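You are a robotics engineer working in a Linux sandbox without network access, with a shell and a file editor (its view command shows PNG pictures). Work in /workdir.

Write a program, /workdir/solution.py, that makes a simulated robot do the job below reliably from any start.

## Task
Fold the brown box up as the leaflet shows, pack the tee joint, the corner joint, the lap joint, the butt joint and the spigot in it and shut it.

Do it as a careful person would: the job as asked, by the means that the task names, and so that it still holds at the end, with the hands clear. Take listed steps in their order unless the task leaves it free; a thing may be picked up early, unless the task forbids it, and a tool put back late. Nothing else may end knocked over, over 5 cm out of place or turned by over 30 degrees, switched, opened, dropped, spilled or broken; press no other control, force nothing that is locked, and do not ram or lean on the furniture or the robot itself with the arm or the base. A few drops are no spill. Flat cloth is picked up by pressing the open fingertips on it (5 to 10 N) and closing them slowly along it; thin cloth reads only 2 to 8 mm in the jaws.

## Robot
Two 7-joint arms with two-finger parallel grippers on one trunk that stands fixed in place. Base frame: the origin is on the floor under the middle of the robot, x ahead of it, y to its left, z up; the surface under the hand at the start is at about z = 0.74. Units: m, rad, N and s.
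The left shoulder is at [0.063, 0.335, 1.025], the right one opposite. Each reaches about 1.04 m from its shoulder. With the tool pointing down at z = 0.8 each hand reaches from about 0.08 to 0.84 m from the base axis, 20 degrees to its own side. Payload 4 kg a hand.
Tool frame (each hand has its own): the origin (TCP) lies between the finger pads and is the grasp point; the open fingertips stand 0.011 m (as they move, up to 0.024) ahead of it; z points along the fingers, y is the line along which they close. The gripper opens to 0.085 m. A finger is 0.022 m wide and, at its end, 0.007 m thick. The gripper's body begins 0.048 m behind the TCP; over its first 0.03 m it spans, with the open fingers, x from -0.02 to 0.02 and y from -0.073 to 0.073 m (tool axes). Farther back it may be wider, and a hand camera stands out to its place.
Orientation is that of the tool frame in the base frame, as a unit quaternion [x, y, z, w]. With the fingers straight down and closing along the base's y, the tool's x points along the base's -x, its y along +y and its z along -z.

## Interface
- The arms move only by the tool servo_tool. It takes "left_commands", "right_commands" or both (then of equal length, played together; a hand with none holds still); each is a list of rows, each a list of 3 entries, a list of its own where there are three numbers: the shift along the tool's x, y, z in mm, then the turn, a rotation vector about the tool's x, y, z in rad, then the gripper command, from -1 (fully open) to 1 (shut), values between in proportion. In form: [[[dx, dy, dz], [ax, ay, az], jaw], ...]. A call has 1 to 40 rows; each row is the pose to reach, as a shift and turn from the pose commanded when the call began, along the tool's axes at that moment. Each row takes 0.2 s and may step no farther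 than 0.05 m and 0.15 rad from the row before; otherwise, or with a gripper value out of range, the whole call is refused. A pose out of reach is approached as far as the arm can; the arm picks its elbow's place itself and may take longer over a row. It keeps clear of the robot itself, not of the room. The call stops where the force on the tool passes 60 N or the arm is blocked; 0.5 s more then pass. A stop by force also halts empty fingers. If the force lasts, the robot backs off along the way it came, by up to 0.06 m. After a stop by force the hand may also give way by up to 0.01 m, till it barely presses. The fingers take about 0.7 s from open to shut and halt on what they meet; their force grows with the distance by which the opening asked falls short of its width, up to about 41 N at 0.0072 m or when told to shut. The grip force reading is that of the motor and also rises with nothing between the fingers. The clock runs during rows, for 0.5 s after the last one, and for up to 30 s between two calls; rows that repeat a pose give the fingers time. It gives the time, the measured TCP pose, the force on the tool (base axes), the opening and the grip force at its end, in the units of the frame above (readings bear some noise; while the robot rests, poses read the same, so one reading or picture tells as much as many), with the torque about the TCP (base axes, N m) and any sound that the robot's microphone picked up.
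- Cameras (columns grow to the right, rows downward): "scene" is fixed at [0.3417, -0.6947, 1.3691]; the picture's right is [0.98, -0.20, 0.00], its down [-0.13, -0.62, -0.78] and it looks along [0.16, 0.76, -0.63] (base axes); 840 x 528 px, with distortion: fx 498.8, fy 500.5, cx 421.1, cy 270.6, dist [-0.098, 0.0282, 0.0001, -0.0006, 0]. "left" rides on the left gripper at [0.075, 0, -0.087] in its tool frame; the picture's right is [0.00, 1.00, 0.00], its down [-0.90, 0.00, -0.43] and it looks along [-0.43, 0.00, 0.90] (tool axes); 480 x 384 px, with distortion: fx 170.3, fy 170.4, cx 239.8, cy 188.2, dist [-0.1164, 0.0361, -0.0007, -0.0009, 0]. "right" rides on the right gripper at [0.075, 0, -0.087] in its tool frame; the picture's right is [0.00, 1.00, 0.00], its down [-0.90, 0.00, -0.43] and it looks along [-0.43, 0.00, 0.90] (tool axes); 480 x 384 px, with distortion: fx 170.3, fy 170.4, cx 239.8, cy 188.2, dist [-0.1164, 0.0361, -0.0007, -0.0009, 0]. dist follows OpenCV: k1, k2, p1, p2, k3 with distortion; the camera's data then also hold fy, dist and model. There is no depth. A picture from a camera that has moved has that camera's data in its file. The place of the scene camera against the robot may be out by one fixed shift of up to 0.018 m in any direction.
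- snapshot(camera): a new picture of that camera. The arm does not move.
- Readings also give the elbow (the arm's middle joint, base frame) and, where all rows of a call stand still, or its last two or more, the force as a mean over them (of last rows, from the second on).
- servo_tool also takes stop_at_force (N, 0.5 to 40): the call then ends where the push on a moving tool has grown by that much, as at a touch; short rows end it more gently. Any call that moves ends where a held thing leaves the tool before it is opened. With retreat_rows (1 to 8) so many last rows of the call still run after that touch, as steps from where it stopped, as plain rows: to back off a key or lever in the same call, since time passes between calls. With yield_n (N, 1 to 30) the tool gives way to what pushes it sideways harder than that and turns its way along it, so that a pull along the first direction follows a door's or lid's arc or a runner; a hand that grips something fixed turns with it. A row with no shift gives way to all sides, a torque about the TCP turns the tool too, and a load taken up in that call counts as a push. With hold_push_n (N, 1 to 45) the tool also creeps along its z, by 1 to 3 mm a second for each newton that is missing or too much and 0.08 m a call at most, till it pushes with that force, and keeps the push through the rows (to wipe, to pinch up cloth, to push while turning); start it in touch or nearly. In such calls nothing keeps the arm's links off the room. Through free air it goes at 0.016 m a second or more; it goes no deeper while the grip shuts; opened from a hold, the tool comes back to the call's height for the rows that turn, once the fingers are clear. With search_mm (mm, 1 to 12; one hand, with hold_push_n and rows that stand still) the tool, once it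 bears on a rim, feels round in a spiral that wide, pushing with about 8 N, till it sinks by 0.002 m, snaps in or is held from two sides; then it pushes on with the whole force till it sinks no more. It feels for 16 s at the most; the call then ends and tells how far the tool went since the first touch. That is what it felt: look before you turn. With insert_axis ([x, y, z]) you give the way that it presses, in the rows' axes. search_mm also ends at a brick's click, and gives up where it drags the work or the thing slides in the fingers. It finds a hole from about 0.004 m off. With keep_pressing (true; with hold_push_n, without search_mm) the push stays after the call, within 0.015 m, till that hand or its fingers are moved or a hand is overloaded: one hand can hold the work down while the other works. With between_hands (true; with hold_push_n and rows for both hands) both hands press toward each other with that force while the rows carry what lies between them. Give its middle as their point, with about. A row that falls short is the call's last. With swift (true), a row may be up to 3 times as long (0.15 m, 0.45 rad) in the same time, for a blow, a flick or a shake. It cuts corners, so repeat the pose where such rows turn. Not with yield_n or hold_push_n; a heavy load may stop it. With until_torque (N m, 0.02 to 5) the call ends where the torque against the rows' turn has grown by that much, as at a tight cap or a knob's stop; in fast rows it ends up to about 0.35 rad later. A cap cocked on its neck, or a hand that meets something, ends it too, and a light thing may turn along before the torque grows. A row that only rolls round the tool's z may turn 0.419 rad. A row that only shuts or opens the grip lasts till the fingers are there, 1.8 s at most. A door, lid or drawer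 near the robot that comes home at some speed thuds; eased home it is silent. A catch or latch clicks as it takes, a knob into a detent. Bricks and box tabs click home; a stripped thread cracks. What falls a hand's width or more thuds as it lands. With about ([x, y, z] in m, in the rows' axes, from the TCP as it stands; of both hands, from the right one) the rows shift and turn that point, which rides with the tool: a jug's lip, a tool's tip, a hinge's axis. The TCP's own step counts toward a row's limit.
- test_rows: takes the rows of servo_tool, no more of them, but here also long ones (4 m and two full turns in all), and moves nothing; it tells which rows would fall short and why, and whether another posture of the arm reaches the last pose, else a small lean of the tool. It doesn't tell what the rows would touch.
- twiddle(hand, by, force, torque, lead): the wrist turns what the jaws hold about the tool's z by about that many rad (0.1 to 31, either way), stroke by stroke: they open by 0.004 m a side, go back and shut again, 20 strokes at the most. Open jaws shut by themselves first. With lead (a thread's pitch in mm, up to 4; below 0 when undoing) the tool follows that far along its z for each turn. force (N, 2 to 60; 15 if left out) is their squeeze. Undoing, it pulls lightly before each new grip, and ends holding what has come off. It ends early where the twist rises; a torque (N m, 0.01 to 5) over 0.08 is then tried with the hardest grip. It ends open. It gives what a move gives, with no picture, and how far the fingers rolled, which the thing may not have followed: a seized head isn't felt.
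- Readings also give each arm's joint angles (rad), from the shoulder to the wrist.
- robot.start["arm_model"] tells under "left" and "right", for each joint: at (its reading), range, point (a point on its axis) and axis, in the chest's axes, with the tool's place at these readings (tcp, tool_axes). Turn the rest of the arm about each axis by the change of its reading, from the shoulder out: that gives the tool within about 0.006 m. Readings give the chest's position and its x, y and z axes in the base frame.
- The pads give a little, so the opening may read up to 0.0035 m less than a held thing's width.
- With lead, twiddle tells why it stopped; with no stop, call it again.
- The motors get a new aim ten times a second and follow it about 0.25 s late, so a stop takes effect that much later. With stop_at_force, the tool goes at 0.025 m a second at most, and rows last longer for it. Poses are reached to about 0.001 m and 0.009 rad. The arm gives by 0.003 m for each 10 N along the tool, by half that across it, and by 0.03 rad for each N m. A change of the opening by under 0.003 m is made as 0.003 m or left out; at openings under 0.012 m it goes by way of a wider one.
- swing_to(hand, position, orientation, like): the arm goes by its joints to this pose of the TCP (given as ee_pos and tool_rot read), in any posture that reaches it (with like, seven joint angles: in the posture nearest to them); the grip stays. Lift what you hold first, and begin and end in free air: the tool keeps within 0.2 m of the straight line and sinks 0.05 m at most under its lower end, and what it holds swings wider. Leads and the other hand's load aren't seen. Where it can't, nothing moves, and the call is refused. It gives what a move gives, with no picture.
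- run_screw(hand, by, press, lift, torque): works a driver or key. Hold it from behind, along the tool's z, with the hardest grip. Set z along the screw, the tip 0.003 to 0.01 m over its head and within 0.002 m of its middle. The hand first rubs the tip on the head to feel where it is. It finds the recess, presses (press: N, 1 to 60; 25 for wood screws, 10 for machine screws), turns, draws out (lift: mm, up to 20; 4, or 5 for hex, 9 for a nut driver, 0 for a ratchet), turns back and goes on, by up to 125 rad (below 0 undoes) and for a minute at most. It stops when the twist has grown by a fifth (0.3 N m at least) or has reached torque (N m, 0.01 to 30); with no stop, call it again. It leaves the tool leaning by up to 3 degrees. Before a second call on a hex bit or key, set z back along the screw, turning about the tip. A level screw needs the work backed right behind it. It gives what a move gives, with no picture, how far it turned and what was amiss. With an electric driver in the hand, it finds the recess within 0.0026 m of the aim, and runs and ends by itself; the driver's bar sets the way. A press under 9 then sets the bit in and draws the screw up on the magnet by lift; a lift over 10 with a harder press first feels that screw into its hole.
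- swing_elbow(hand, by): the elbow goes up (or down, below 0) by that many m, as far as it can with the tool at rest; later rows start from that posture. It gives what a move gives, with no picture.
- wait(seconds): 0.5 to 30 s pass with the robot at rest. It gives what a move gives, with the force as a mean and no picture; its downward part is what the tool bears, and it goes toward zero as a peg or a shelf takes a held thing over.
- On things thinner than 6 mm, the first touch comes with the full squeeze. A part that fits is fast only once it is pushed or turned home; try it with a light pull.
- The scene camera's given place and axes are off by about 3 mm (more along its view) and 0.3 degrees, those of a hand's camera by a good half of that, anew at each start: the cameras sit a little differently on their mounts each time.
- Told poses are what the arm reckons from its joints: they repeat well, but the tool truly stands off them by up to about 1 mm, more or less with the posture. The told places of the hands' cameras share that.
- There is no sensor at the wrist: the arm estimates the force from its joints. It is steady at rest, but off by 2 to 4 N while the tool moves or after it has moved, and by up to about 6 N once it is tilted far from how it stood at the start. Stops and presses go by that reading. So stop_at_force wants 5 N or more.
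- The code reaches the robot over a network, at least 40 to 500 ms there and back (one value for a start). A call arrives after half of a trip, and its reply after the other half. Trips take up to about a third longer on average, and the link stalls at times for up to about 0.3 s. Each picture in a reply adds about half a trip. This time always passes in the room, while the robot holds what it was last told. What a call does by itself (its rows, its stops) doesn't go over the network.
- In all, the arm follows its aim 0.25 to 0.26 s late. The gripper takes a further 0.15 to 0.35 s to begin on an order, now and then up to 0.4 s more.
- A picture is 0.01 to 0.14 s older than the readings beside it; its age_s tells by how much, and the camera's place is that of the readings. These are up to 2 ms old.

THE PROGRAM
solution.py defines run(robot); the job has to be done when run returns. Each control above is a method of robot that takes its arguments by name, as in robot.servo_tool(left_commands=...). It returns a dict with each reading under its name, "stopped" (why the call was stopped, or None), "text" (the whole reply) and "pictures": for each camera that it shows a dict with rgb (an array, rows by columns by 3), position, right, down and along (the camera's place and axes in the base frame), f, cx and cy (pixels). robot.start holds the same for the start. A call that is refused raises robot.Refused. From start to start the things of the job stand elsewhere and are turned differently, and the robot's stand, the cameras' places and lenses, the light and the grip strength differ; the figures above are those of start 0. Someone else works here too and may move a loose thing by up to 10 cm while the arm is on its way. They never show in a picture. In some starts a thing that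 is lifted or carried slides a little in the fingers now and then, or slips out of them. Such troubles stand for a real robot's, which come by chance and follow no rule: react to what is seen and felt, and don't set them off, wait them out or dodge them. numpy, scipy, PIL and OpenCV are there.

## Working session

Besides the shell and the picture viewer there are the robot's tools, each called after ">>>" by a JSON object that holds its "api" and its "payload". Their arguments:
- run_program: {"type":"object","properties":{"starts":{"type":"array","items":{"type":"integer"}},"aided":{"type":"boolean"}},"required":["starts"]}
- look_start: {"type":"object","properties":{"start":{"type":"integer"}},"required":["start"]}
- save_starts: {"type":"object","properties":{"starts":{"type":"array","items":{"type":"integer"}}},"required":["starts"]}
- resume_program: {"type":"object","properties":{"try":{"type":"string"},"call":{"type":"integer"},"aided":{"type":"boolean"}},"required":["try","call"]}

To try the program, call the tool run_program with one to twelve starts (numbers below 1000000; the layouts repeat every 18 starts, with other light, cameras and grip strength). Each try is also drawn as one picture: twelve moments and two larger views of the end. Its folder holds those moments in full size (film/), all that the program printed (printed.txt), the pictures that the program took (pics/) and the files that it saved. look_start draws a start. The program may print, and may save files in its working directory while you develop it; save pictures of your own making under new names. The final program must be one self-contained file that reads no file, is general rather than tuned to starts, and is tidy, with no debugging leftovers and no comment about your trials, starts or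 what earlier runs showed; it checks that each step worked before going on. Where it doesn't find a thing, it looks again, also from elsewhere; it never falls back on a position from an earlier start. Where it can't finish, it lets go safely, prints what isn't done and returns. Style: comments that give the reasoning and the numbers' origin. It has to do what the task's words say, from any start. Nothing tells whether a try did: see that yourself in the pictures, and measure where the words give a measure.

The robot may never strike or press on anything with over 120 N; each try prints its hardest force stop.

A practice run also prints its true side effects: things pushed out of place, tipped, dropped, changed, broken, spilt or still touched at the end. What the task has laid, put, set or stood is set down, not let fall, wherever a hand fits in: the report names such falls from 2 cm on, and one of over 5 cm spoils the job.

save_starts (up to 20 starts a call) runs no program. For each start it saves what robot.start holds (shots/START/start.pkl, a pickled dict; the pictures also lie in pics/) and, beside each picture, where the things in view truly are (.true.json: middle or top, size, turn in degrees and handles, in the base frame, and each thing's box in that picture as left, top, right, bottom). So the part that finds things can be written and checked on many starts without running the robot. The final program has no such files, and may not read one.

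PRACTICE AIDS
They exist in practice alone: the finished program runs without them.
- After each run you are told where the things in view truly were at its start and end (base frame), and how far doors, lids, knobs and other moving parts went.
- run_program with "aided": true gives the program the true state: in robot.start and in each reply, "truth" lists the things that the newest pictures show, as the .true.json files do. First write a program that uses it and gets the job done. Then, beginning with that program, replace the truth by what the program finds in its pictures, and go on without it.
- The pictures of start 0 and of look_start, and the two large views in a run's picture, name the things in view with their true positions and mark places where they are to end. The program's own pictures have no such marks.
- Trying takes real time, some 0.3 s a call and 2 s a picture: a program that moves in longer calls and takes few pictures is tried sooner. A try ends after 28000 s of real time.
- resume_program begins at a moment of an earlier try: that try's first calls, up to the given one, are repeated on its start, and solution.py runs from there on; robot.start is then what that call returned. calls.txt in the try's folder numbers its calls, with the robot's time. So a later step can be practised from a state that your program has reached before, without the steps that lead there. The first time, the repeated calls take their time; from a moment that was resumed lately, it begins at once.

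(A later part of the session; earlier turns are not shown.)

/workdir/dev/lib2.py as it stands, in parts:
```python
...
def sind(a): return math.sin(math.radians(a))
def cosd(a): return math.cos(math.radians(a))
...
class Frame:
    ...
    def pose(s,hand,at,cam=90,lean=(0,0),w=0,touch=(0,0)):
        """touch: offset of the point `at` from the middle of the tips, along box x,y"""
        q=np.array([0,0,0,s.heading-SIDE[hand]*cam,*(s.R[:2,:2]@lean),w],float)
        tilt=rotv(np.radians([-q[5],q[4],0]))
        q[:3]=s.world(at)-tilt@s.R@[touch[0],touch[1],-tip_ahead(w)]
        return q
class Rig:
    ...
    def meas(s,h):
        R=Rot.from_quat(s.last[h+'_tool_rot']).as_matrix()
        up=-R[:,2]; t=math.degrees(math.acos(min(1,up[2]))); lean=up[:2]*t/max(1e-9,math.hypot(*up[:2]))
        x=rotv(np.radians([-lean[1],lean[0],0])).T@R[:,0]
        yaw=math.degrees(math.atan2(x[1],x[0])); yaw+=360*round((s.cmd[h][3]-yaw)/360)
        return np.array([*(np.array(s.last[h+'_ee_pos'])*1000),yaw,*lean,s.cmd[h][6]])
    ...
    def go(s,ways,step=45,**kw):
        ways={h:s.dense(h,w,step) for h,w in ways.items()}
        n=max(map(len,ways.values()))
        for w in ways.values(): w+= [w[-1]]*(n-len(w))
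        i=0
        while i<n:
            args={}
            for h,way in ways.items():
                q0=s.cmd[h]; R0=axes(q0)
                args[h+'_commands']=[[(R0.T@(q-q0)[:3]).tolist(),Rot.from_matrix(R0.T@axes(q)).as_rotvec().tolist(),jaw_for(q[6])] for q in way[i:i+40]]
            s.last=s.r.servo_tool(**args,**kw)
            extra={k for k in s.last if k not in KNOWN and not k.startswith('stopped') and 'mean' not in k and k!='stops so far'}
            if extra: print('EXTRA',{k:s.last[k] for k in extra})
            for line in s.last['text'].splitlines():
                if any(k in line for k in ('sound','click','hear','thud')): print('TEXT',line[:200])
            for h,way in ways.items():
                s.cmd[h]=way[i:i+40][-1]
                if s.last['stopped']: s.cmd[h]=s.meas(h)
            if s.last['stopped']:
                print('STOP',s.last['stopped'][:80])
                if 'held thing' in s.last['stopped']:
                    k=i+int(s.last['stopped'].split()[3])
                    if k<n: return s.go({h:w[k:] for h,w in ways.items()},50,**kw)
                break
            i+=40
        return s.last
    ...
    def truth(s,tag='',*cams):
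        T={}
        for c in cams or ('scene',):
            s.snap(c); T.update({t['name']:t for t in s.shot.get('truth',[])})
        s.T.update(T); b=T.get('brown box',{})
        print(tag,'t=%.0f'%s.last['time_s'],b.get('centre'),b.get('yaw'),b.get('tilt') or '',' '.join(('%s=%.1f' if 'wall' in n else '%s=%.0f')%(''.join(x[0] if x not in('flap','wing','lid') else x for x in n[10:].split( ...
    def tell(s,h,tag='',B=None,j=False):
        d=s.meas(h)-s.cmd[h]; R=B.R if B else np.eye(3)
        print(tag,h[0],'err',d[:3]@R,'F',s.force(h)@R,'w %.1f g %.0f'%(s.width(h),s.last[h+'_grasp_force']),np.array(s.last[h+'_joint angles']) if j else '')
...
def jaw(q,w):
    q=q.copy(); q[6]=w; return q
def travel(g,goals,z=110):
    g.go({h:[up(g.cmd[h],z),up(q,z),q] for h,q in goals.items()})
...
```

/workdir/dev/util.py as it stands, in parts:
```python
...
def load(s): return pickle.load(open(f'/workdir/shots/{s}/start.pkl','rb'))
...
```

```bash
cd /workdir/dev; for f in e6.py e8.py e10.py e12.py e13.py e14.py; do echo "#### $f"; cat $f; done
```

```text
#### e6.py
def run(robot):
    t0=time.time()
    g=Rig(robot); B=Frame(466,1,14.2)
    T={t['name']:t for t in robot.start['truth']}
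    home(g)
    for h in SIDE: g.tell(h,'home',None,True)
    for h,n,to in (('right','spigot',(560,-330)),('left','corner joint',(600,330))):
        pick_place(g,h,np.array(T[n]['centre'][:2])*1000,T[n]['yaw'],to)
    B2=Frame(450,0,0)
    clamp_move(g,B,B2); B=B2
    g.truth('placed')
    g.go({h:[B.pose(h,(SIDE[h]*170,0,130),90)] for h in SIDE})
    for h in SIDE: g.tell(h,'turned',None,True)
    for h in SIDE: side(g,B,h)
    for h in ('left','right'):
        if h=='right':
            hold=holder(B,'left',(-20,0))
            travel(g,{'left':down(hold,-8),'right':B.pose('right',(150,-110,90))}); g.go({'left':[down(hold,7)]},step=5)
        for e in (-1,1): ear(g,B,h,e)
    g.go({h:[up(g.cmd[h],120),B.pose(h,(SIDE[h]*120,0,150))] for h in SIDE})
    g.truth('end','scene','left','right')
    print(time.time()-t0)
#### e8.py
def run(robot):
    g=Rig(robot); B=Frame(449.5,0,0)
    side(g,B,'right'); side(g,B,'left')
    ears(g,B); nudge(g,B)
    g.truth('ears','left','right')
    front_up(g,B); kink(g,B)
    roll(g,B)
#### e10.py
def bear(g,B,h,hold,press=14):
    g.go({h:[hold,pressed(h,hold,press)]},step=6)
def inner(g,B,x=22,top=125):
    h='right'; o='left'
    P=Panel(B,h,(x,-119.8),(0,-1),51.4,90)
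    lift(g,P,holder(B,o,(-15,-92),22),inter=13,zmax=32,press=19,z=75)
    if np.linalg.norm((g.meas(h)-g.cmd[h])[:2])<5: print('slipped'); return
    R=retake(P,32)
    g.go({h:R[:3]})
    hold=holder(B,o,(-40,8))
    travel(g,{o:down(hold,-8)},75); bear(g,B,o,hold,17); g.truth('gap',h)
    g.go({h:R[3:]+[P.arc(42,a) for a in range(7,50,7)]+[P.arc(42,a) for a in range(60,top,13)]+[P.arc(42,top),P.arc(42,90)]}); g.tell(h,top,B); g.truth('top',h)
    return True
def front(g,B,x=22):
    h='right'
    def G(al,ga,w=0,d=28):
        q=B.pose(h,(x,-71.7-48*cosd(al)-d*cosd(ga),1.5+48*sind(al)+d*sind(ga)),90,(0,ga-90),3 if w==0 else w); q[6]=w; return q
    O=lambda z,w: B.pose(h,(x,-121.3,z),90,(0,0),w,(0,-w/2))
    g.go({h:[O(38,34),O(34,26),O(32,18),O(30,10),O(30,6),G(0,90),G(0,90),G(0,90)]}); g.tell(h,'pinched',B)
    g.go({h:[G(85*k/14,90+28*k/14) for k in range(1,15)]}); g.tell(h,'raised',B); g.truth('raised',h)
    g.go({h:[G(60,118),G(42,115),G(42,115,40),G(42,115,40),G(42,115,40),G(42,115,40,70)]}); g.truth('let go',h)
def roll(g,B):
    h='right'; o='left'
    Q=lambda y,z,l=0: B.pose(h,(52,y,z),90,(6,l))
    g.go({h:[Q(-135,100),Q(-135,25)]})
    g.go({h:[Q(-112,26),Q(-95,36),Q(-80,40),Q(-77,52),Q(-66,58),Q(-50,55),Q(-38,50),Q(-34,46)]},step=10); g.tell(h,'horiz',B); g.truth('horiz',h)
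    if g.force(h)[2]>35 or g.last['stopped']: return
    def S(yp,z,w): return B.pose(o,(-56,yp,z),90,(0,0),w,(0,-w/2))
    g.go({o:[up(holder(B,o,(-40,8)),95),S(-96,72,85),S(-96,50,85),S(-96,20,85),S(-80,20,85),S(-73.5,20,85)]},step=25); g.tell(o,'straddle',B); g.truth('straddle',o)
def run(robot):
    g=Rig(robot); B=Frame(451,0,0)
    if not inner(g,B): return
    front(g,B); roll(g,B)
#### e12.py
def frame(g):
    b=g.T['brown box']; return Frame(b['centre'][0]*1000,b['centre'][1]*1000,b['yaw']+90)
def crease(g,P,hold,top,dwell,inter=14,zmax=22,press=18):
    h=P.h; r=P.L-8
    lift(g,P,hold,inter=inter,zmax=zmax,press=press,z=70)
    if np.linalg.norm((g.meas(h)-g.cmd[h])[:2])<4: print('slipped'); return
    R=retake(P,zmax,8)
    g.go({h:R[:3]}); g.truth('gap',h)
    g.go({h:R[3:]+[P.arc(r,a) for a in range(7,50,7)]+[P.arc(r,a) for a in range(60,top,13)]+[P.arc(r,top)]}); g.tell(h,top,P.B); g.truth('top',h)
    g.wait(dwell)
    g.go({h:[P.arc(r+1,a) for a in range(top-20,79,-20)]+[P.arc(r+3,65),P.arc(65,65)]})
    g.truth('rest',h)
    return True
def run(robot):
    g=Rig(robot); B=Frame(446,-3,-5)
    h='right'; o='left'
    g.go({o:[up(g.cmd[o],110)]}); g.sync(o); g.sync(h)
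    G=lambda F,z,w: F.pose(o,(0,-68.4,z),90,w=w)
    g.go({h:[B.pose(h,(150,0,130))]})
    g.go({o:[G(B,80,30),G(B,20,30)]}); g.go({o:[jaw(G(B,20,10),0)]*5}); g.tell(o,'pinch',B)
    B=Frame(385,0,0)
    g.go({o:[jaw(G(B,20,10),0)]},step=10); g.go({o:[jaw(G(B,20,10),30)]*4+[G(B,80,30)]})
    g.truth('slid','right'); print(g.T['brown box'])
    B=frame(g)
    if not crease(g,Panel(B,h,(25,252.7),(0,1),39,90),holder(B,o,(-30,195),22),168,10,inter=16,zmax=22,press=20): return
    for h in SIDE:
        s=SIDE[h]
        if not crease(g,Panel(B,h,(s*97,200),(s,0),41,0),holder(B,OTHER[h],(-s*45,200)),170,8): return
    g.go({h:[up(g.cmd[h],110)] for h in SIDE}); g.truth('end','left','right')
#### e13.py
def lid_pt(bw,ld,r,off=0):
    y=71.7+48*cosd(bw)+r*cosd(bw+ld)+off*sind(bw+ld); z=1.5+48*sind(bw)+r*sind(bw+ld)-off*cosd(bw+ld)
    return y,z
def back_up(g,B):
    h='right'; o='left'
    G=lambda z,w: B.pose(o,(-20,-68.4,z),90,w=w)
    def F(a,lean,w,d=20):
        y,z=lid_pt(a,0,133); y-=d*sind(lean); z+=d*cosd(lean)
        q=B.pose(h,(25,y,z),90,(0,-lean),max(w,3)); q[6]=w; return q
    travel(g,{o:G(25,30),h:F(0,0,30)},75)
    g.go({o:[jaw(G(25,10),0)]*5,h:[F(0,0,0)]*5}); g.tell(h,'pinch',B); g.tell(o,'pinch',B)
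    g.go({h:[F(a,a*0.5,0) for a in range(3,51,3)]}); g.tell(h,'raised',B); g.truth('raised','scene')
    g.go({h:[F(28,20,0)]+[F(28,20,40)]*3+[F(28,20,40,60)]},step=20); g.truth('rest','scene')
    def Q(bw,ld,r,x=25): return B.pose(h,(x,*lid_pt(bw,ld,r,1.5)),90,touch=(0,-4.5))
    g.go({h:[B.pose(h,(25,262,140),90),B.pose(h,(25,262,40),90)]})
    g.go({h:[B.pose(h,(25,245,45),90)]+[Q(a,0,120) for a in range(22,92,5)]+[Q(92,0,120)]},step=20); g.tell(h,'up',B); g.truth('up','scene')
    g.wait(8)
    g.go({h:[Q(a,0,120) for a in range(85,34,-10)]+[B.pose(h,(25,250,100),90),B.pose(h,(25,250,220),90)]}); g.truth('rest','scene')
    g.go({o:[jaw(G(25,10),30)]*3+[G(120,30)]})
def pack(g,B,h,name,across,to):
    t=g.T[name]; s=SIDE[h]; p=np.array(t['centre'][:2])*1000; width=t['size'][across]*1000
    yaw=t['yaw']+90*across+90
    yaw=s*100+(yaw-s*100+90)%180-90
    P=lambda z,w:np.array([*p,740+z+tip_ahead(width),yaw,0,0,w],float)
    D=lambda z,w:jaw(B.pose(h,(*to,z),-180,w=width),w)
    travel(g,{h:P(40,70)},z=220 if g.cmd[h][0]>560 and abs(g.cmd[h][1])<120 else 110)
    g.go({h:[P(15,62),P(2,62)]},step=25)
    g.go({h:[P(2,0)]}); g.tell(h,'grip')
    g.go({h:[P(75,0)]}); g.tell(h,'weight')
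    g.go({h:[D(75,0),D(20,0),D(10,0),D(5,0)]}); g.tell(h,'set',B)
    g.go({h:[D(5,width+6)]*3+[D(75,width+6)]})
def run(robot):
    g=Rig(robot); B=Frame(384.3,0,0)
    g.truth('start','scene','left','right')
    back_up(g,B)
    g.go({'left':[B.pose('left',(-200,0,120),90)]})
    pack(g,B,'right','butt joint',0,(50,-24)); pack(g,B,'right','spigot',0,(40,30))
    g.go({'right':[B.pose('right',(220,0,120),90)]})
    pack(g,B,'left','tee joint',0,(0,-24)); pack(g,B,'left','corner joint',1,(-50,-24)); pack(g,B,'left','lap joint',0,(-40,29))
    g.go({'left':[B.pose('left',(-200,0,120),90)]})
    g.truth('packed','scene')
#### e14.py
def lid_pt(bw,ld,r,off=0):
    y=71.7+48*cosd(bw)+r*cosd(bw+ld)+off*sind(bw+ld); z=1.5+48*sind(bw)+r*sind(bw+ld)-off*cosd(bw+ld)
    return y,z
def run(robot):
    g=Rig(robot); B=Frame(384.3,1,0)
    h='right'; o='left'
    G=lambda z,w: B.pose(o,(-20,-68.4,z),90,w=w)
    def C(a,d=3,below=15):
        y,z=lid_pt(a,0,134.5,1.5); return B.pose(h,(25,y-d,z-below),90,touch=(0,-4.5))
    def Q(bw,ld,r=119,x=25): return B.pose(h,(x,*lid_pt(bw,ld,r,1.5)),90,touch=(0,-4.5))
    travel(g,{o:G(25,30),h:C(11,-12)},110)
    g.go({o:[jaw(G(25,10),0)]*5})
    g.go({h:[C(11,0),C(12,4)]+[C(a) for a in range(15,91,5)]},step=20); g.tell(h,'up',B); g.truth('up','scene',h)
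    g.go({h:[Q(91,a) for a in range(0,31,5)]}); g.tell(h,'30',B); g.truth('30','scene')
    g.go({o:[jaw(G(25,10),30)]*3+[G(60,30),B.pose(o,(-110,-110,70),90),B.pose(o,(-60,-110,60),-180)]})
    g.go({h:[Q(90,a) for a in range(35,68,4)]}); g.tell(h,'67',B); g.truth('67','scene',o)
    S=lambda y,z: B.pose(o,(-60,y,z),-180,(-8,-8),touch=(0,11))
    g.go({o:[S(-85,56),S(-70,55),S(-62,55)]},step=8); g.tell(o,'horn',B); g.truth('horn','scene')
    g.go({h:[Q(89,a) for a in range(69,80,2)]}); g.tell(h,'79',B); g.truth('79','scene')
    g.go({o:[S(-90,60),S(-120,100)]})
    g.go({h:[Q(90,a) for a in range(81,94,2)]}); g.tell(h,'93',B); g.truth('93','scene',o)
    g.go({h:[up(g.cmd[h],150)]},step=10); g.truth('off','scene',o,h)
    g.wait(10); g.truth('later','scene',o,h)
```

```bash
cd /workdir; cut -c1-420 runs/035_start0/printed.txt | head -60; python3 -c "
import pickle
s=pickle.load(open('shots/0/start.pkl','rb'))
for h in ('left','right'):
    print(h,s['arm_model'][h])
"; ls shots/0 shots/0/pics runs/035_start0 runs/035_start0/film
```

```text
start t=304 [0.384, 0.0, 0.742] -90.0  llidwing=100 rlidwing=98 lidflap=86 rbe=92 lbe=88 ls=92 rs=92
pinch r err [-0.5  0.  -0.9] F [-0.8  1.6  0.3] w 3.3 g 36 
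pinch l err [ 0.7 -0.3  1. ] F [-0.2 -0.6 -0.5] w 9.6 g 41 
raised r err [ 0.1  1.4 -0.2] F [-1.1  3.9 -0.5] w 3.3 g 36 
raised t=315 [0.384, 0.001, 0.744] -90.0 1 wt=90.6 iw=90.0 fw=90.3 lidflap=64 lid=12 ls=92 rlidwing=98 rs=92 llidwing=100
rest t=318 [0.384, 0.001, 0.742] -90.0  wt=90.5 iw=90.1 fw=89.5 ls=92 lidflap=81 rs=92 rlidwing=98 lbe=88
up r err [ 0.2 -0.   0.6] F [-0.4  1.5  0.8] w 0.0 g 32 
up t=324 [0.384, 0.001, 0.742] -90.0  wt=90.5 iw=90.1 fw=89.5 ls=92 rs=92 lbe=88 rbe=92 bw=11.2 rlidwing=98
rest t=336 [0.384, 0.001, 0.742] -90.0  wt=90.4 iw=90.1 fw=89.5 ls=92 rs=92 lbe=88 rbe=92 bw=11.2 lidflap=86
grip r err [ 0.6  0.5 -0.3] F [ 1.3  0.2 -0.1] w 32.1 g 41 
weight r err [ 0.5 -0.4  0. ] F [-0.2 -0.5 -1.7] w 32.1 g 41 
set r err [-0.5  0.   0.3] F [-0.7  0.9 -2.1] w 32.1 g 41 
grip r err [ 0.3  0.5 -1.2] F [ 2.7 -0.1  1.6] w 38.1 g 40 
weight r err [ 0.3  0.8 -0.1] F [ 2.2 -2.9 -0.5] w 38.1 g 40 
set r err [-0.7  0.3 -0.2] F [-2.4  0.4 -1.3] w 38.1 g 40 
grip l err [-1.9  0.3  1.8] F [-1.3  0.6  1.5] w 39.9 g 40 
weight l err [-2.4 -0.3  1.5] F [-0.7 -0.7 -1.7] w 39.9 g 40 
set l err [ 0.9 -0.4  1.7] F [ 0.1 -0.1  2.9] w 39.9 g 41 
grip l err [0.2 1.5 3.8] F [0.8 1.6 5.7] w 4.8 g 38 
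weight l err [-1.5  0.6  0.5] F [-0.7  0.4 -1.2] w 4.8 g 38 
set l err [ 0.2 -0.5  3.9] F [ 0.2 -0.8  7.7] w 4.8 g 38 
grip l err [-1.5  0.4  1.5] F [-1.5  0.1 -0.3] w 39.9 g 41 
STOP stopped in row 2 (left hand): the held thing left the tool; the commanded pose i
weight l err [0. 0. 0.] F [-0.5 -0.8  0.4] w 29.7 g 0 
set l err [-0.3 -0.6 -0.4] F [-1.5  0.1  1.9] w 0.0 g 31 
packed t=435 [0.384, 0.001, 0.741] -90.0  ls=92 rs=92 lbe=88 rbe=92 wt=88.9 llidwing=100 iw=90.2 fw=89.4 rlidwing=98
left {'at': [0.4941, 0.55536, 0.95033, 1.3926, -0.4489, 1.41913, -2.69112], 'range': [[-3.05433, 3.05433], [-2.19911, 2.19911], [-3.05433, 3.05433], [0.03491, 2.53073], [-3.05433, 3.05433], [-2.04204, 2.04204], [-3.05433, 3.05433]], 'point': [[0.06, 0.33, -0.1284], [0.0626, 0.3347, 0.0], [0.1632, 0.2877, 0.1788], [0.263, 0.2298, 0.3548], [0.4507, 0.3141, 0.3205], [0.545, 0.3595, 0.3045], [0.5451, 0.3593, 0.1371]], 'axis': [[0.0, 0.0, -1.0], [0.4742, 0.8804, 0.0], [0.4642, -0.2501, 0.8497], [-0.3329, 0.8397, 0.429], [0.8901, 0.43, -0.1511], [-0.435, 0.9004, -0.0001], [0.0, -0.0001, -1.0]], 'slides': [False, False, False, False, False, False, False], 'tcp': [0.5451, 0.3593, -0.005], 'tool_axes': [[-1.0, 0.0003, 0.0], [0.0003, 1.0, -0.0001], [0.0, -0.0001, -1.0]]}
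right {'at': [0.04503, 0.60179, -0.61313, 1.36467, 0.3454, 1.28334, 2.4665], 'range': [[-3.05433, 3.05433], [-2.19911, 2.19911], [-3.05433, 3.05433], [0.03491, 2.53073], [-3.05433, 3.05433], [-2.04204, 2.04204], [-3.05433, 3.05433]], 'point': [[0.06, -0.33, -0.1284], [0.0602, -0.3354, 0.0], [0.1795, -0.3364, 0.1734], [0.2952, -0.326, 0.3489], [0.4482, -0.1963, 0.2917], [0.5275, -0.1329, 0.2615], [0.5272, -0.1327, 0.0941]], 'axis': [[0.0, 0.0, 1.0], [-0.045, 0.999, 0.0], [-0.5656, -0.0255, -0.8243], [-0.5106, 0.7957, 0.3257], [-0.7497, -0.5975, 0.2845], [-0.623, 0.7822, 0.0012], [0.0016, -0.0003, 1.0]], 'slides': [False, False, False, False, False, False, False], 'tcp': [0.5269, -0.1327, -0.048], 'tool_axes': [[-1.0, 0.0024, 0.0016], [0.0024, 1.0, 0.0003], [-0.0016, 0.0003, -1.0]]}
runs/035_start0:
calls.txt
film
film.png
pics
printed.txt
solution.py

runs/035_start0/film:
00_214s.png
01_228s.png
02_266s.png
03_281s.png
04_304s.png
05_315s.png
06_324s.png
07_336s.png
08_379s.png
09_400s.png
10_435s.png
11_435s.png

shots/0:
pics
start.pkl

shots/0/pics:
000_left.json
000_left.png
000_left.true.json
000_right.json
000_right.png
000_right.true.json
000_scene.json
000_scene.png
000_scene.true.json
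```

```bash
cd /workdir; sed -n '141,200p' runs/035_start0/calls.txt | cut -c1-250; cut -c1-600 runs/036_start0/printed.txt | head -20
```

```text
141 304.3 s snapshot
142 304.5 s snapshot
143 304.7 s snapshot
144 304.9 s snapshot
145 308.4 s servo_tool
146 311.4 s servo_tool
147 315.2 s servo_tool
148 315.4 s snapshot
149 317.9 s servo_tool
150 318.0 s snapshot
151 320.0 s servo_tool
152 324.1 s servo_tool
153 324.2 s snapshot
154 332.9 s wait
155 335.7 s servo_tool
156 335.8 s snapshot
157 338.3 s servo_tool
158 340.7 s servo_tool
159 349.5 s servo_tool
160 350.6 s servo_tool
161 352.1 s servo_tool
162 353.1 s servo_tool
163 356.3 s servo_tool
164 358.4 s servo_tool
165 361.4 s servo_tool
166 362.9 s servo_tool
167 364.9 s servo_tool
168 366.0 s servo_tool
169 369.4 s servo_tool
170 371.2 s servo_tool
171 378.6 s servo_tool
172 384.6 s servo_tool
173 386.1 s servo_tool
174 387.9 s servo_tool
175 389.1 s servo_tool
176 393.5 s servo_tool
177 395.7 s servo_tool
178 400.1 s servo_tool
179 401.6 s servo_tool
180 403.5 s servo_tool
181 404.5 s servo_tool
182 409.1 s servo_tool
183 411.9 s servo_tool
184 415.5 s servo_tool
185 416.6 s servo_tool
186 418.5 s servo_tool
187 419.6 s servo_tool
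188 423.4 s servo_tool
189 426.5 s servo_tool
190 434.7 s servo_tool
191 434.8 s snapshot
EXTRA {'left hand out of reach, approached as far as the arm can': 'row 9 (row 9: joint 6, 7 at its end (1 is at the shoulder); short by 0.005 m and 0.07 rad)'}
up r err [ 0.5 -0.4 66.4] F [0.4 0.8 0.7] w 0.0 g 31 
up t=446 [0.384, 0.001, 0.741] -90.0  ls=92 lbe=88 rbe=92 rlidwing=98 wt=88.9 bw=11.1 rs=92 lidflap=86
30 r err [ 0.1 -0.3 66.9] F [-0.1  1.6  1.8] w 0.0 g 32 
30 t=448 [0.384, 0.001, 0.741] -90.0  ls=92 wt=88.9 rbe=92 rs=92 iw=90.2 fw=89.4 lbe=88 bw=11.1 rlidwing=98
EXTRA {'left hand out of reach, approached as far as the arm can': 'row 4 (row 4: joint 6, 7 at its end (1 is at the shoulder); short by 0.022 m and 0.0 rad)'}
EXTRA {'right hand out of reach, approached as far as the arm can': 'row 9 (row 9: the arm would meet the other arm; short by 0.004 m and 0.0 rad)'}
67 r err [ 0.7  1.9 70.4] F [-0.6  1.6  2.1] w 0.0 g 32 
67 t=454 [0.384, 0.001, 0.741] -90.0  wt=88.9 iw=90.2 fw=89.4 rs=92 rbe=92 ls=92 lbe=88 bw=11.1 rlidwing=98
horn l err [-186.4   80.7  120. ] F [-0.3 -0.2  0.9] w 0.0 g 32 
horn t=456 [0.384, 0.001, 0.741] -90.0  wt=88.9 iw=90.2 fw=89.4 rs=92 rbe=92 ls=92 lbe=88 bw=11.1 rlidwing=98
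79 r err [ 0.3  1.7 70.2] F [-1.6  1.3  0.1] w 0.0 g 31 
79 t=458 [0.384, 0.001, 0.741] -90.0  wt=88.9 iw=90.2 fw=89.4 rs=92 rbe=92 ls=92 lbe=88 bw=11.1 rlidwing=98
93 r err [-0.1  1.5 71.5] F [-1.   1.7 -0.1] w 0.0 g 31 
93 t=463 [0.384, 0.001, 0.741] -90.0  wt=88.9 iw=90.2 fw=89.4 rs=92 rbe=92 ls=92 lbe=88 bw=11.1
off t=465 [0.384, 0.001, 0.741] -90.0  wt=88.9 iw=90.2 fw=89.4 rs=92 rbe=92 ls=92 lbe=88 bw=11.1 rlidwing=98
later t=477 [0.384, 0.001, 0.741] -90.0  wt=88.9 iw=90.2 fw=89.4 rs=92 rbe=92 ls=92 lbe=88 bw=11.1 rlidwing=98
```

View /workdir/start0/pics/000_scene.png

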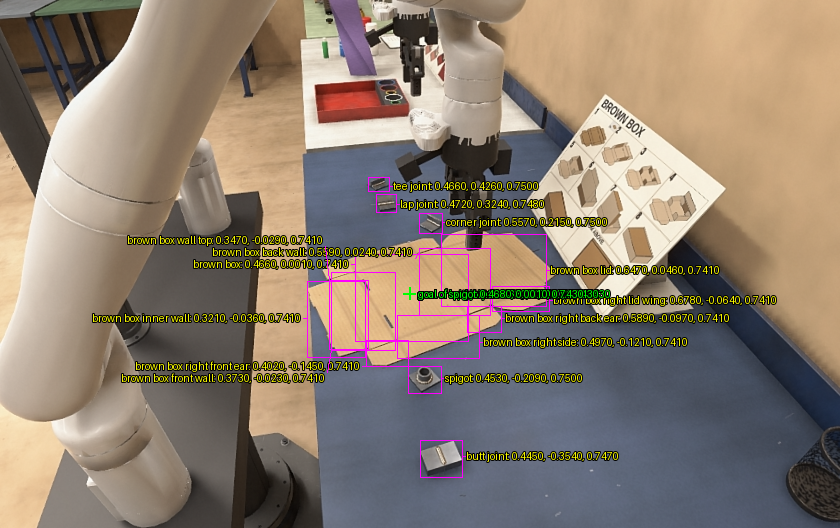

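```bash
cd /workdir/dev; cat > e15.py <<'EOF'
def lid_pt(bw,ld,r,off=0):
    y=71.7+48*cosd(bw)+r*cosd(bw+ld)+off*sind(bw+ld); z=1.5+48*sind(bw)+r*sind(bw+ld)-off*cosd(bw+ld)
    return y,z
def run(robot):
    g=Rig(robot); B=Frame(384.3,0,0)
    h='right'; o='left'
    G=lambda z,w: B.pose(o,(-20,-68.4,z),90,w=w)
    def F(a,lean,w,d=20):
        y,z=lid_pt(a,0,133); y-=d*sind(lean); z+=d*cosd(lean)
        q=B.pose(h,(25,y,z),90,(0,-lean),max(w,3)); q[6]=w; return q
    travel(g,{o:G(25,30),h:F(0,0,30)},75)
    g.go({o:[jaw(G(25,10),0)]*5,h:[F(0,0,0)]*5}); g.tell(h,'pinch',B); g.tell(o,'pinch',B)
    g.go({h:[F(a,a*0.6,0) for a in range(3,64,3)]}); g.tell(h,'raised',B,True); g.truth('raised','scene')
    g.go({h:[F(35,28,0)]+[F(35,28,40)]*3+[F(35,28,40,60)]},step=20); g.truth('rest','scene',h)
    def C(a,d=3,below=15):
        y,z=lid_pt(a,0,134.5,1.5); return B.pose(h,(25,y-d,z-below),90,touch=(0,-4.5))
    def Q(bw,ld,r=119,x=25): return B.pose(h,(x,*lid_pt(bw,ld,r,1.5)),90,touch=(0,-4.5))
    travel(g,{h:C(11,-12)},150)
    g.go({h:[C(11,0),C(12,4)]+[C(a) for a in range(15,91,5)]},step=20); g.tell(h,'up',B); g.truth('up','scene',h)
    g.go({h:[Q(91,a) for a in range(0,31,5)]}); g.tell(h,'30',B); g.truth('30','scene')
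    g.go({h:[Q(90,a) for a in range(35,56,4)]}); g.tell(h,'55',B); g.truth('55','scene')
EOF
cat lib2.py e15.py > ../solution.py
```

```text
(no output)
```

>>> {"api": "resume_program", "payload": {"try": "034_start0", "call": 141, "aided": true}}

```text
start 0: the program ran to its end; ended at 331 s after 15 calls; force stops 0; side effects: sample box front is still touched; sample box inner is still touched; sample box lid is still touched; sample box flap is still touched; picture: runs/037_start0/film.png
truly, at the start (base frame, m): brown box middle [0.466, 0.001, 0.741], turned -76.0 degrees; tee joint middle [0.466, 0.426, 0.75], turned 27.0 degrees; brown box inside top [0.468, 0.001, 0.743], turned -76.0 degrees; corner joint middle [0.557, 0.215, 0.75], turned -56.0 degrees; lap joint middle [0.472, 0.324, 0.748], turned 4.0 degrees; butt joint middle [0.445, -0.354, 0.747], turned -83.0 degrees; spigot middle [0.453, -0.209, 0.75], turned -157.0 degrees; brown box right side middle [0.497, -0.121, 0.741], turned to 0.0 degrees (shut 90.0, open 0.0); brown box right back ear middle [0.589, -0.097, 0.741], turned to 0.0 degrees (shut 90.0, open 0.0); brown box right front ear middle [0.402, -0.145, 0.741], turned to -0.0 degrees (shut 90.0, open 0.0); brown box back wall middle [0.559, 0.024, 0.741], turned to -0.0 degrees (shut 90.0, open 0.0); brown box right lid wing middle [0.678, -0.064, 0.741], turned to 0.0 degrees (shut 90.0, open 0.0); brown box front wall middle [0.373, -0.023, 0.741], turned to -0.0 degrees (shut 90.0, open 0.0); brown box wall top middle [0.347, -0.029, 0.741], turned to -0.0 degrees (shut 90.0, open 0.0); brown box lid middle [0.647, 0.046, 0.741], turned to -0.0 degrees (shut 90.0, open 0.0); brown box inner wall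 middle [0.321, -0.036, 0.741], turned to -0.0 degrees (shut 90.0, open 0.0)
truly, at the end (base frame, m): brown box middle [0.372, 0.001, 0.742], turned -93.0 degrees; tee joint middle [0.466, 0.426, 0.75], turned 27.0 degrees; brown box inside top [0.373, 0.001, 0.743], turned -93.0 degrees; corner joint middle [0.6, 0.33, 0.75], turned -56.0 degrees; lap joint middle [0.472, 0.324, 0.748], turned 4.0 degrees; butt joint middle [0.445, -0.354, 0.747], turned -83.0 degrees; spigot middle [0.56, -0.33, 0.75], turned -157.0 degrees; brown box wall top middle [0.303, 0.005, 0.79], turned to 88.9 degrees (shut 90.0, open 0.0); brown box inner wall middle [0.306, 0.005, 0.766], turned to 91.7 degrees (shut 90.0, open 0.0); brown box front wall middle [0.3, 0.005, 0.766], turned to 89.4 degrees (shut 90.0, open 0.0); brown box lid flap middle [0.355, 0.002, 0.89], turned to 49.3 degrees (shut 90.0, open 0.0); brown box lid middle [0.417, -0.002, 0.838], turned to 58.9 degrees (shut 90.0, open 0.0); brown box right lid wing middle [0.395, -0.095, 0.829], turned to 98.2 degrees (shut 90.0, open 0.0); brown box left side middle [0.378, 0.101, 0.766], turned to 91.5 degrees (shut 90.0, open 0.0); brown box left lid wing middle [0.407, 0.093, 0.829], turned to 100.4 degrees (shut 90.0, open 0.0); brown box right side middle [0.366, -0.1, 0.766], turned to 91.5 degrees (shut 90.0, open 0.0)
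truly, parts that move: brown box right side turns from 90 (shut) to 0 (open) degrees: 0 at the start, 0 to 91.5 on the way, 91.5 at the end; brown box right back ear turns from 90 (shut) to 0 (open) degrees: 0 at the start, 0 to 91.7 on the way, 91.7 at the end; brown box right front ear turns from 90 (shut) to 0 (open) degrees: -0 at the start, -0 to -0 on the way, -0 at the end; brown box back wall turns from 90 (shut) to 0 (open) degrees: -0 at the start, -0.1 to -0 on the way, -0.1 at the end; brown box right lid wing turns from 90 (shut) to 0 (open) degrees: 0 at the start, 0 to 98.3 on the way, 98.2 at the end; brown box front wall turns from 90 (shut) to 0 (open) degrees: -0 at the start, -0 to 90.4 on the way, 89.4 at the end; brown box wall top turns from 90 (shut) to 0 (open) degrees: -0 at the start, -0 to 91.1 on the way, 88.9 at the end; brown box lid turns from 90 (shut) to 0 (open) degrees: -0 at the start, -2 to 59 on the way, 58.9 at the end
pinch r err [-1.  -0.4 -0.6] F [-0.7  0.3  0. ] w 3.3 g 35 
pinch l err [-0.4 -0.3  0.6] F [ 1.4  0.5 -0.3] w 9.6 g 41 
EXTRA {'right hand out of reach, approached as far as the arm can': 'row 21 (row 21: the arm would meet the other arm; short by 0.008 m and 0.017 rad)'}
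raised r err [-0.6  8.  -2.6] F [-1.7  2.1  0.3] w 3.3 g 36 [ 1.4  0.5  0.8  1.9  0.2  0.3 -2.5]
raised t=316 [0.384, 0.001, 0.743] -90.0 1 wt=90.6 iw=90.0 fw=90.4 lidflap=64 lid=12 ls=92 rlidwing=98 rs=92 llidwing=100
rest t=319 [0.384, 0.001, 0.742] -90.0  wt=90.5 iw=90.1 fw=89.6 ls=92 lidflap=83 rs=92 rlidwing=98 lbe=88
up r err [ 0.5  7.8 -1. ] F [0.5 2.3 0. ] w 0.0 g 32 
up t=326 [0.384, 0.001, 0.743] -90.0 1 wt=90.4 iw=90.3 fw=90.4 lidflap=86 lid=9 rlidwing=98 ls=92 rs=92 llidwing=100
30 r err [0.  7.4 0.5] F [0.6 4.  3. ] w 0.0 g 33 
30 t=328 [0.384, 0.001, 0.743] -90.0 1 wt=90.4 iw=90.3 fw=90.3 lidflap=86 lid=28 rlidwing=98 ls=92 llidwing=100 rs=92
EXTRA {'right hand out of reach, approached as far as the arm can': 'row 6 (row 6: the arm would meet the other arm; short by 0.004 m and 0.0 rad)'}
55 r err [ 1.2 27.3 16.9] F [ 5.2 30.  19.1] w 0.0 g 32 
55 t=330 [0.372, 0.001, 0.742] -93.0  wt=88.9 iw=91.6 fw=89.4 lidflap=49 lid=59 rlidwing=98 ls=92 llidwing=100 rs=92
```

```bash
cd /workdir; cat runs/037_start0/calls.txt | tail -16; ls runs/037_start0/pics
```

```text
141 304.3 s snapshot
142 307.8 s servo_tool
143 310.8 s servo_tool
144 315.6 s servo_tool
145 315.8 s snapshot
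146 318.7 s servo_tool
147 318.8 s snapshot
148 319.0 s snapshot
149 321.5 s servo_tool
150 325.8 s servo_tool
151 325.9 s snapshot
152 326.1 s snapshot
153 328.2 s servo_tool
154 328.3 s snapshot
155 330.2 s servo_tool
156 330.5 s snapshot
181_right.json
181_right.png
185_scene.json
185_scene.png
187_scene.json
187_scene.png
188_right.json
188_right.png
191_scene.json
191_scene.png
192_right.json
192_right.png
194_scene.json
194_scene.png
196_scene.json
196_scene.png
```

View /workdir/runs/037_start0/film.png

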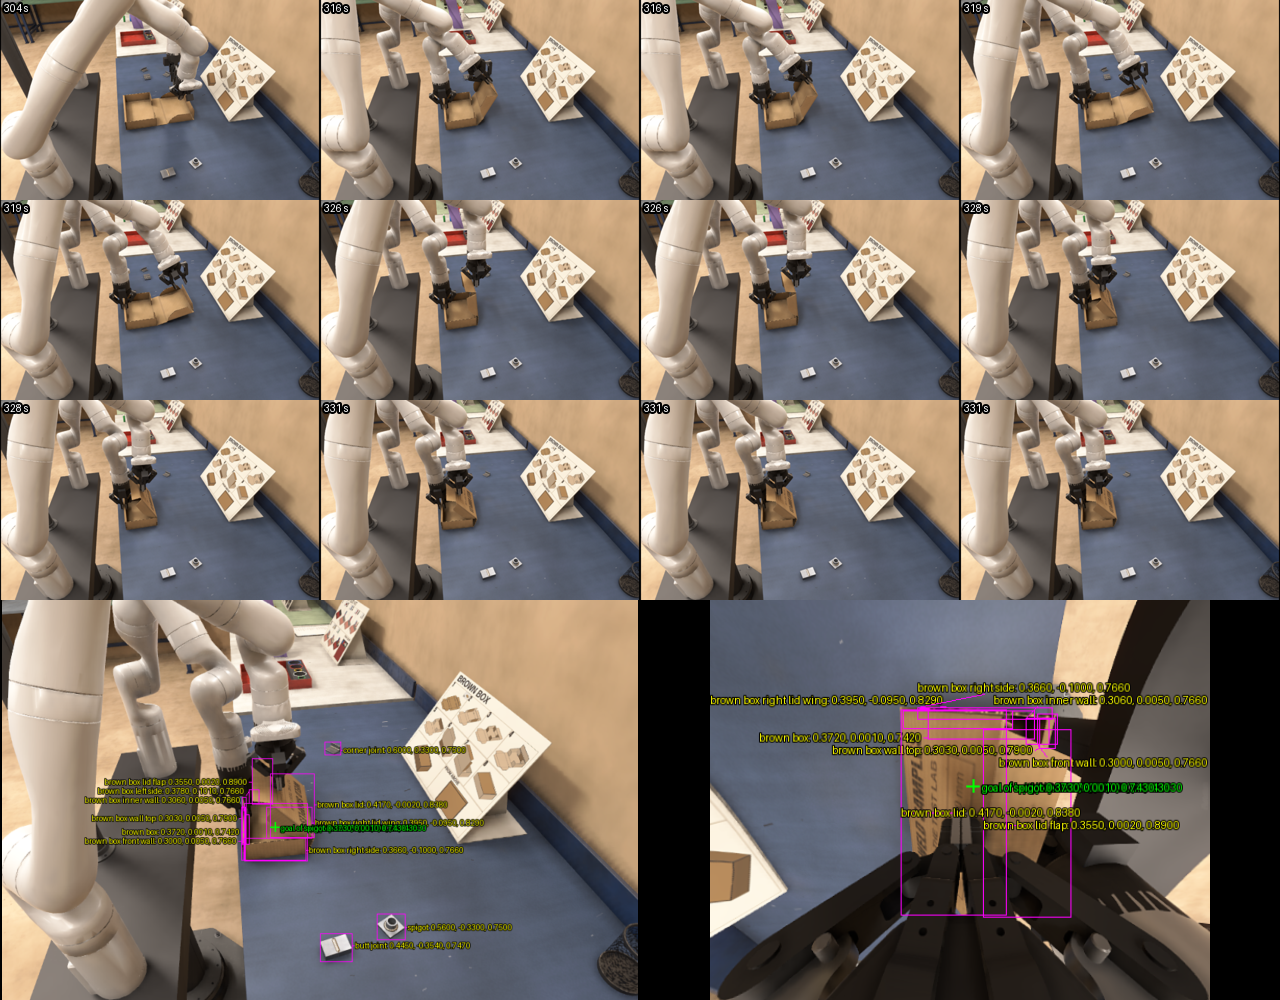

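```bash
cd /workdir/dev; python3 - <<'EOF'
s=open('lib2.py').read()
s=s.replace("""                if s.last['stopped']: s.cmd[h]=s.meas(h)
""","""                if s.last['stopped'] or any(k.startswith(h+' hand out of reach') for k in s.last): s.cmd[h]=s.meas(h)
""")
open('lib2.py','w').write(s)
EOF
cat > e16.py <<'EOF'
def lid_pt(bw,ld,r,off=0):
    y=71.7+48*cosd(bw)+r*cosd(bw+ld)+off*sind(bw+ld); z=1.5+48*sind(bw)+r*sind(bw+ld)-off*cosd(bw+ld)
    return y,z
def run(robot):
    g=Rig(robot); B=Frame(384.3,0,0)
    h='right'; o='left'
    G=lambda z,w: B.pose(o,(-20,-68.4,z),90,w=w)
    def Q(bw,ld,r=112,x=30): return B.pose(h,(x,*lid_pt(bw,ld,r,1.5)),90,(8,0),touch=(0,-4.5))
    S=lambda y,z,x=-40: B.pose(o,(x,y,z),90,(-15,-15),touch=(0,4.5))
    g.go({h:[Q(90,28)]})
    g.go({o:[jaw(G(25,10),24)]*3+[G(58,24),S(-110,60),S(-90,25),S(-74,25)]},step=25); g.tell(o,'stop',B,True); g.truth('stop','scene')
    g.go({h:[Q(90-(a-30)/6,a) for a in range(30,67,4)]}); g.tell(h,'66',B); g.truth('66','scene',o)
    g.go({h:[Q(84,a) for a in range(68,85,2)]}); g.tell(h,'84',B); g.truth('84','scene',o)
    g.go({h:[Q(84+k,84+k) for k in range(1,8)]}); g.tell(h,'91',B); g.truth('91','scene',o)
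EOF
cat lib2.py e16.py > ../solution.py
```

```text
(no output)
```

>>> {"api": "resume_program", "payload": {"try": "037_start0", "call": 154, "aided": true}}

```text
start 0: the program ran to its end; ended at 341 s after 12 calls; force stops 0; side effects: sample box lid is still touched; picture: runs/038_start0/film.png
truly, at the start (base frame, m): brown box middle [0.466, 0.001, 0.741], turned -76.0 degrees; tee joint middle [0.466, 0.426, 0.75], turned 27.0 degrees; brown box inside top [0.468, 0.001, 0.743], turned -76.0 degrees; corner joint middle [0.557, 0.215, 0.75], turned -56.0 degrees; lap joint middle [0.472, 0.324, 0.748], turned 4.0 degrees; butt joint middle [0.445, -0.354, 0.747], turned -83.0 degrees; spigot middle [0.453, -0.209, 0.75], turned -157.0 degrees; brown box right side middle [0.497, -0.121, 0.741], turned to 0.0 degrees (shut 90.0, open 0.0); brown box right back ear middle [0.589, -0.097, 0.741], turned to 0.0 degrees (shut 90.0, open 0.0); brown box right front ear middle [0.402, -0.145, 0.741], turned to -0.0 degrees (shut 90.0, open 0.0); brown box back wall middle [0.559, 0.024, 0.741], turned to -0.0 degrees (shut 90.0, open 0.0); brown box right lid wing middle [0.678, -0.064, 0.741], turned to 0.0 degrees (shut 90.0, open 0.0); brown box front wall middle [0.373, -0.023, 0.741], turned to -0.0 degrees (shut 90.0, open 0.0); brown box wall top middle [0.347, -0.029, 0.741], turned to -0.0 degrees (shut 90.0, open 0.0); brown box lid middle [0.647, 0.046, 0.741], turned to -0.0 degrees (shut 90.0, open 0.0); brown box inner wall middle [0.321, -0.036, 0.741], turned to -0.0 degrees (shut 90.0, open 0.0)
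truly, at the end (base frame, m): brown box middle [0.399, -0.015, 0.741], turned -113.0 degrees; tee joint middle [0.466, 0.426, 0.75], turned 27.0 degrees; corner joint middle [0.6, 0.33, 0.75], turned -56.0 degrees; lap joint middle [0.472, 0.324, 0.748], turned 4.0 degrees; butt joint middle [0.445, -0.354, 0.747], turned -83.0 degrees; spigot middle [0.56, -0.33, 0.75], turned -157.0 degrees; brown box lid flap middle [0.326, 0.017, 0.8], turned to -25.6 degrees (shut 90.0, open 0.0); brown box wall top middle [0.336, 0.013, 0.79], turned to 88.3 degrees (shut 90.0, open 0.0); brown box front wall middle [0.333, 0.014, 0.766], turned to 89.4 degrees (shut 90.0, open 0.0); brown box inner wall middle [0.34, 0.011, 0.766], turned to 90.9 degrees (shut 90.0, open 0.0); brown box lid middle [0.403, -0.017, 0.79], turned to 89.2 degrees (shut 90.0, open 0.0); brown box right lid wing middle [0.363, -0.102, 0.772], turned to 98.1 degrees (shut 90.0, open 0.0); brown box right side middle [0.359, -0.107, 0.766], turned to 91.5 degrees (shut 90.0, open 0.0); brown box right back ear middle [0.432, -0.109, 0.765], turned to 91.5 degrees (shut 90.0, open 0.0); brown box back wall middle [0.465, -0.043, 0.766], turned to 90.2 degrees (shut 90.0, open 0.0); brown box left lid wing middle [0.438, 0.071, 0.772], turned to 100.3 degrees (shut 90.0, open 0.0)
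truly, parts that move: brown box right side turns from 90 (shut) to 0 (open) degrees: 0 at the start, 0 to 91.5 on the way, 91.5 at the end; brown box right back ear turns from 90 (shut) to 0 (open) degrees: 0 at the start, 0 to 91.7 on the way, 91.5 at the end; brown box right front ear turns from 90 (shut) to 0 (open) degrees: -0 at the start, -0 to -0 on the way, -0 at the end; brown box back wall turns from 90 (shut) to 0 (open) degrees: -0 at the start, -0.1 to 90.5 on the way, 90.2 at the end; brown box right lid wing turns from 90 (shut) to 0 (open) degrees: 0 at the start, 0 to 98.3 on the way, 98.1 at the end; brown box front wall turns from 90 (shut) to 0 (open) degrees: -0 at the start, -0 to 90.4 on the way, 89.4 at the end; brown box wall top turns from 90 (shut) to 0 (open) degrees: -0 at the start, -0 to 91.1 on the way, 88.3 at the end; brown box lid turns from 90 (shut) to 0 (open) degrees: -0 at the start, -2 to 89.2 on the way, 89.2 at the end
stop l err [-0.6 -0.2  0.1] F [-0.9 -4.7 -0.4] w 0.0 g 30 [ 0.9  0.5 -0.   2.5 -0.3 -0.2 -2.2]
stop t=332 [0.387, 0.0, 0.743] -94.0 1 wt=88.3 fw=89.4 lidflap=70 iw=90.9 lid=28 rlidwing=98 ls=92 llidwing=100 bw=90.5
66 r err [-0.7  1.5  1.7] F [0.1 6.1 6.3] w 0.0 g 33 
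66 t=335 [0.389, -0.005, 0.742] -102.0  wt=88.3 fw=89.4 iw=90.9 lidflap=18 lid=56 rlidwing=98 ls=92 llidwing=100 rs=92
84 r err [-0.8  0.2 -0.1] F [-1.4  3.6  3.3] w 0.0 g 33 
84 t=338 [0.395, -0.011, 0.741] -110.0  wt=88.3 fw=89.4 lidflap=-58 iw=90.9 lid=77 rlidwing=98 rs=92 rbe=92 bw=90.5
91 r err [-0.5  0.4  5.6] F [ 2.5  2.  15.5] w 0.0 g 31 
91 t=341 [0.399, -0.015, 0.741] -113.0  lidflap=-25 wt=88.3 fw=89.4 iw=90.9 lid=89 rlidwing=98 rs=92 rbe=92 bw=90.2
```

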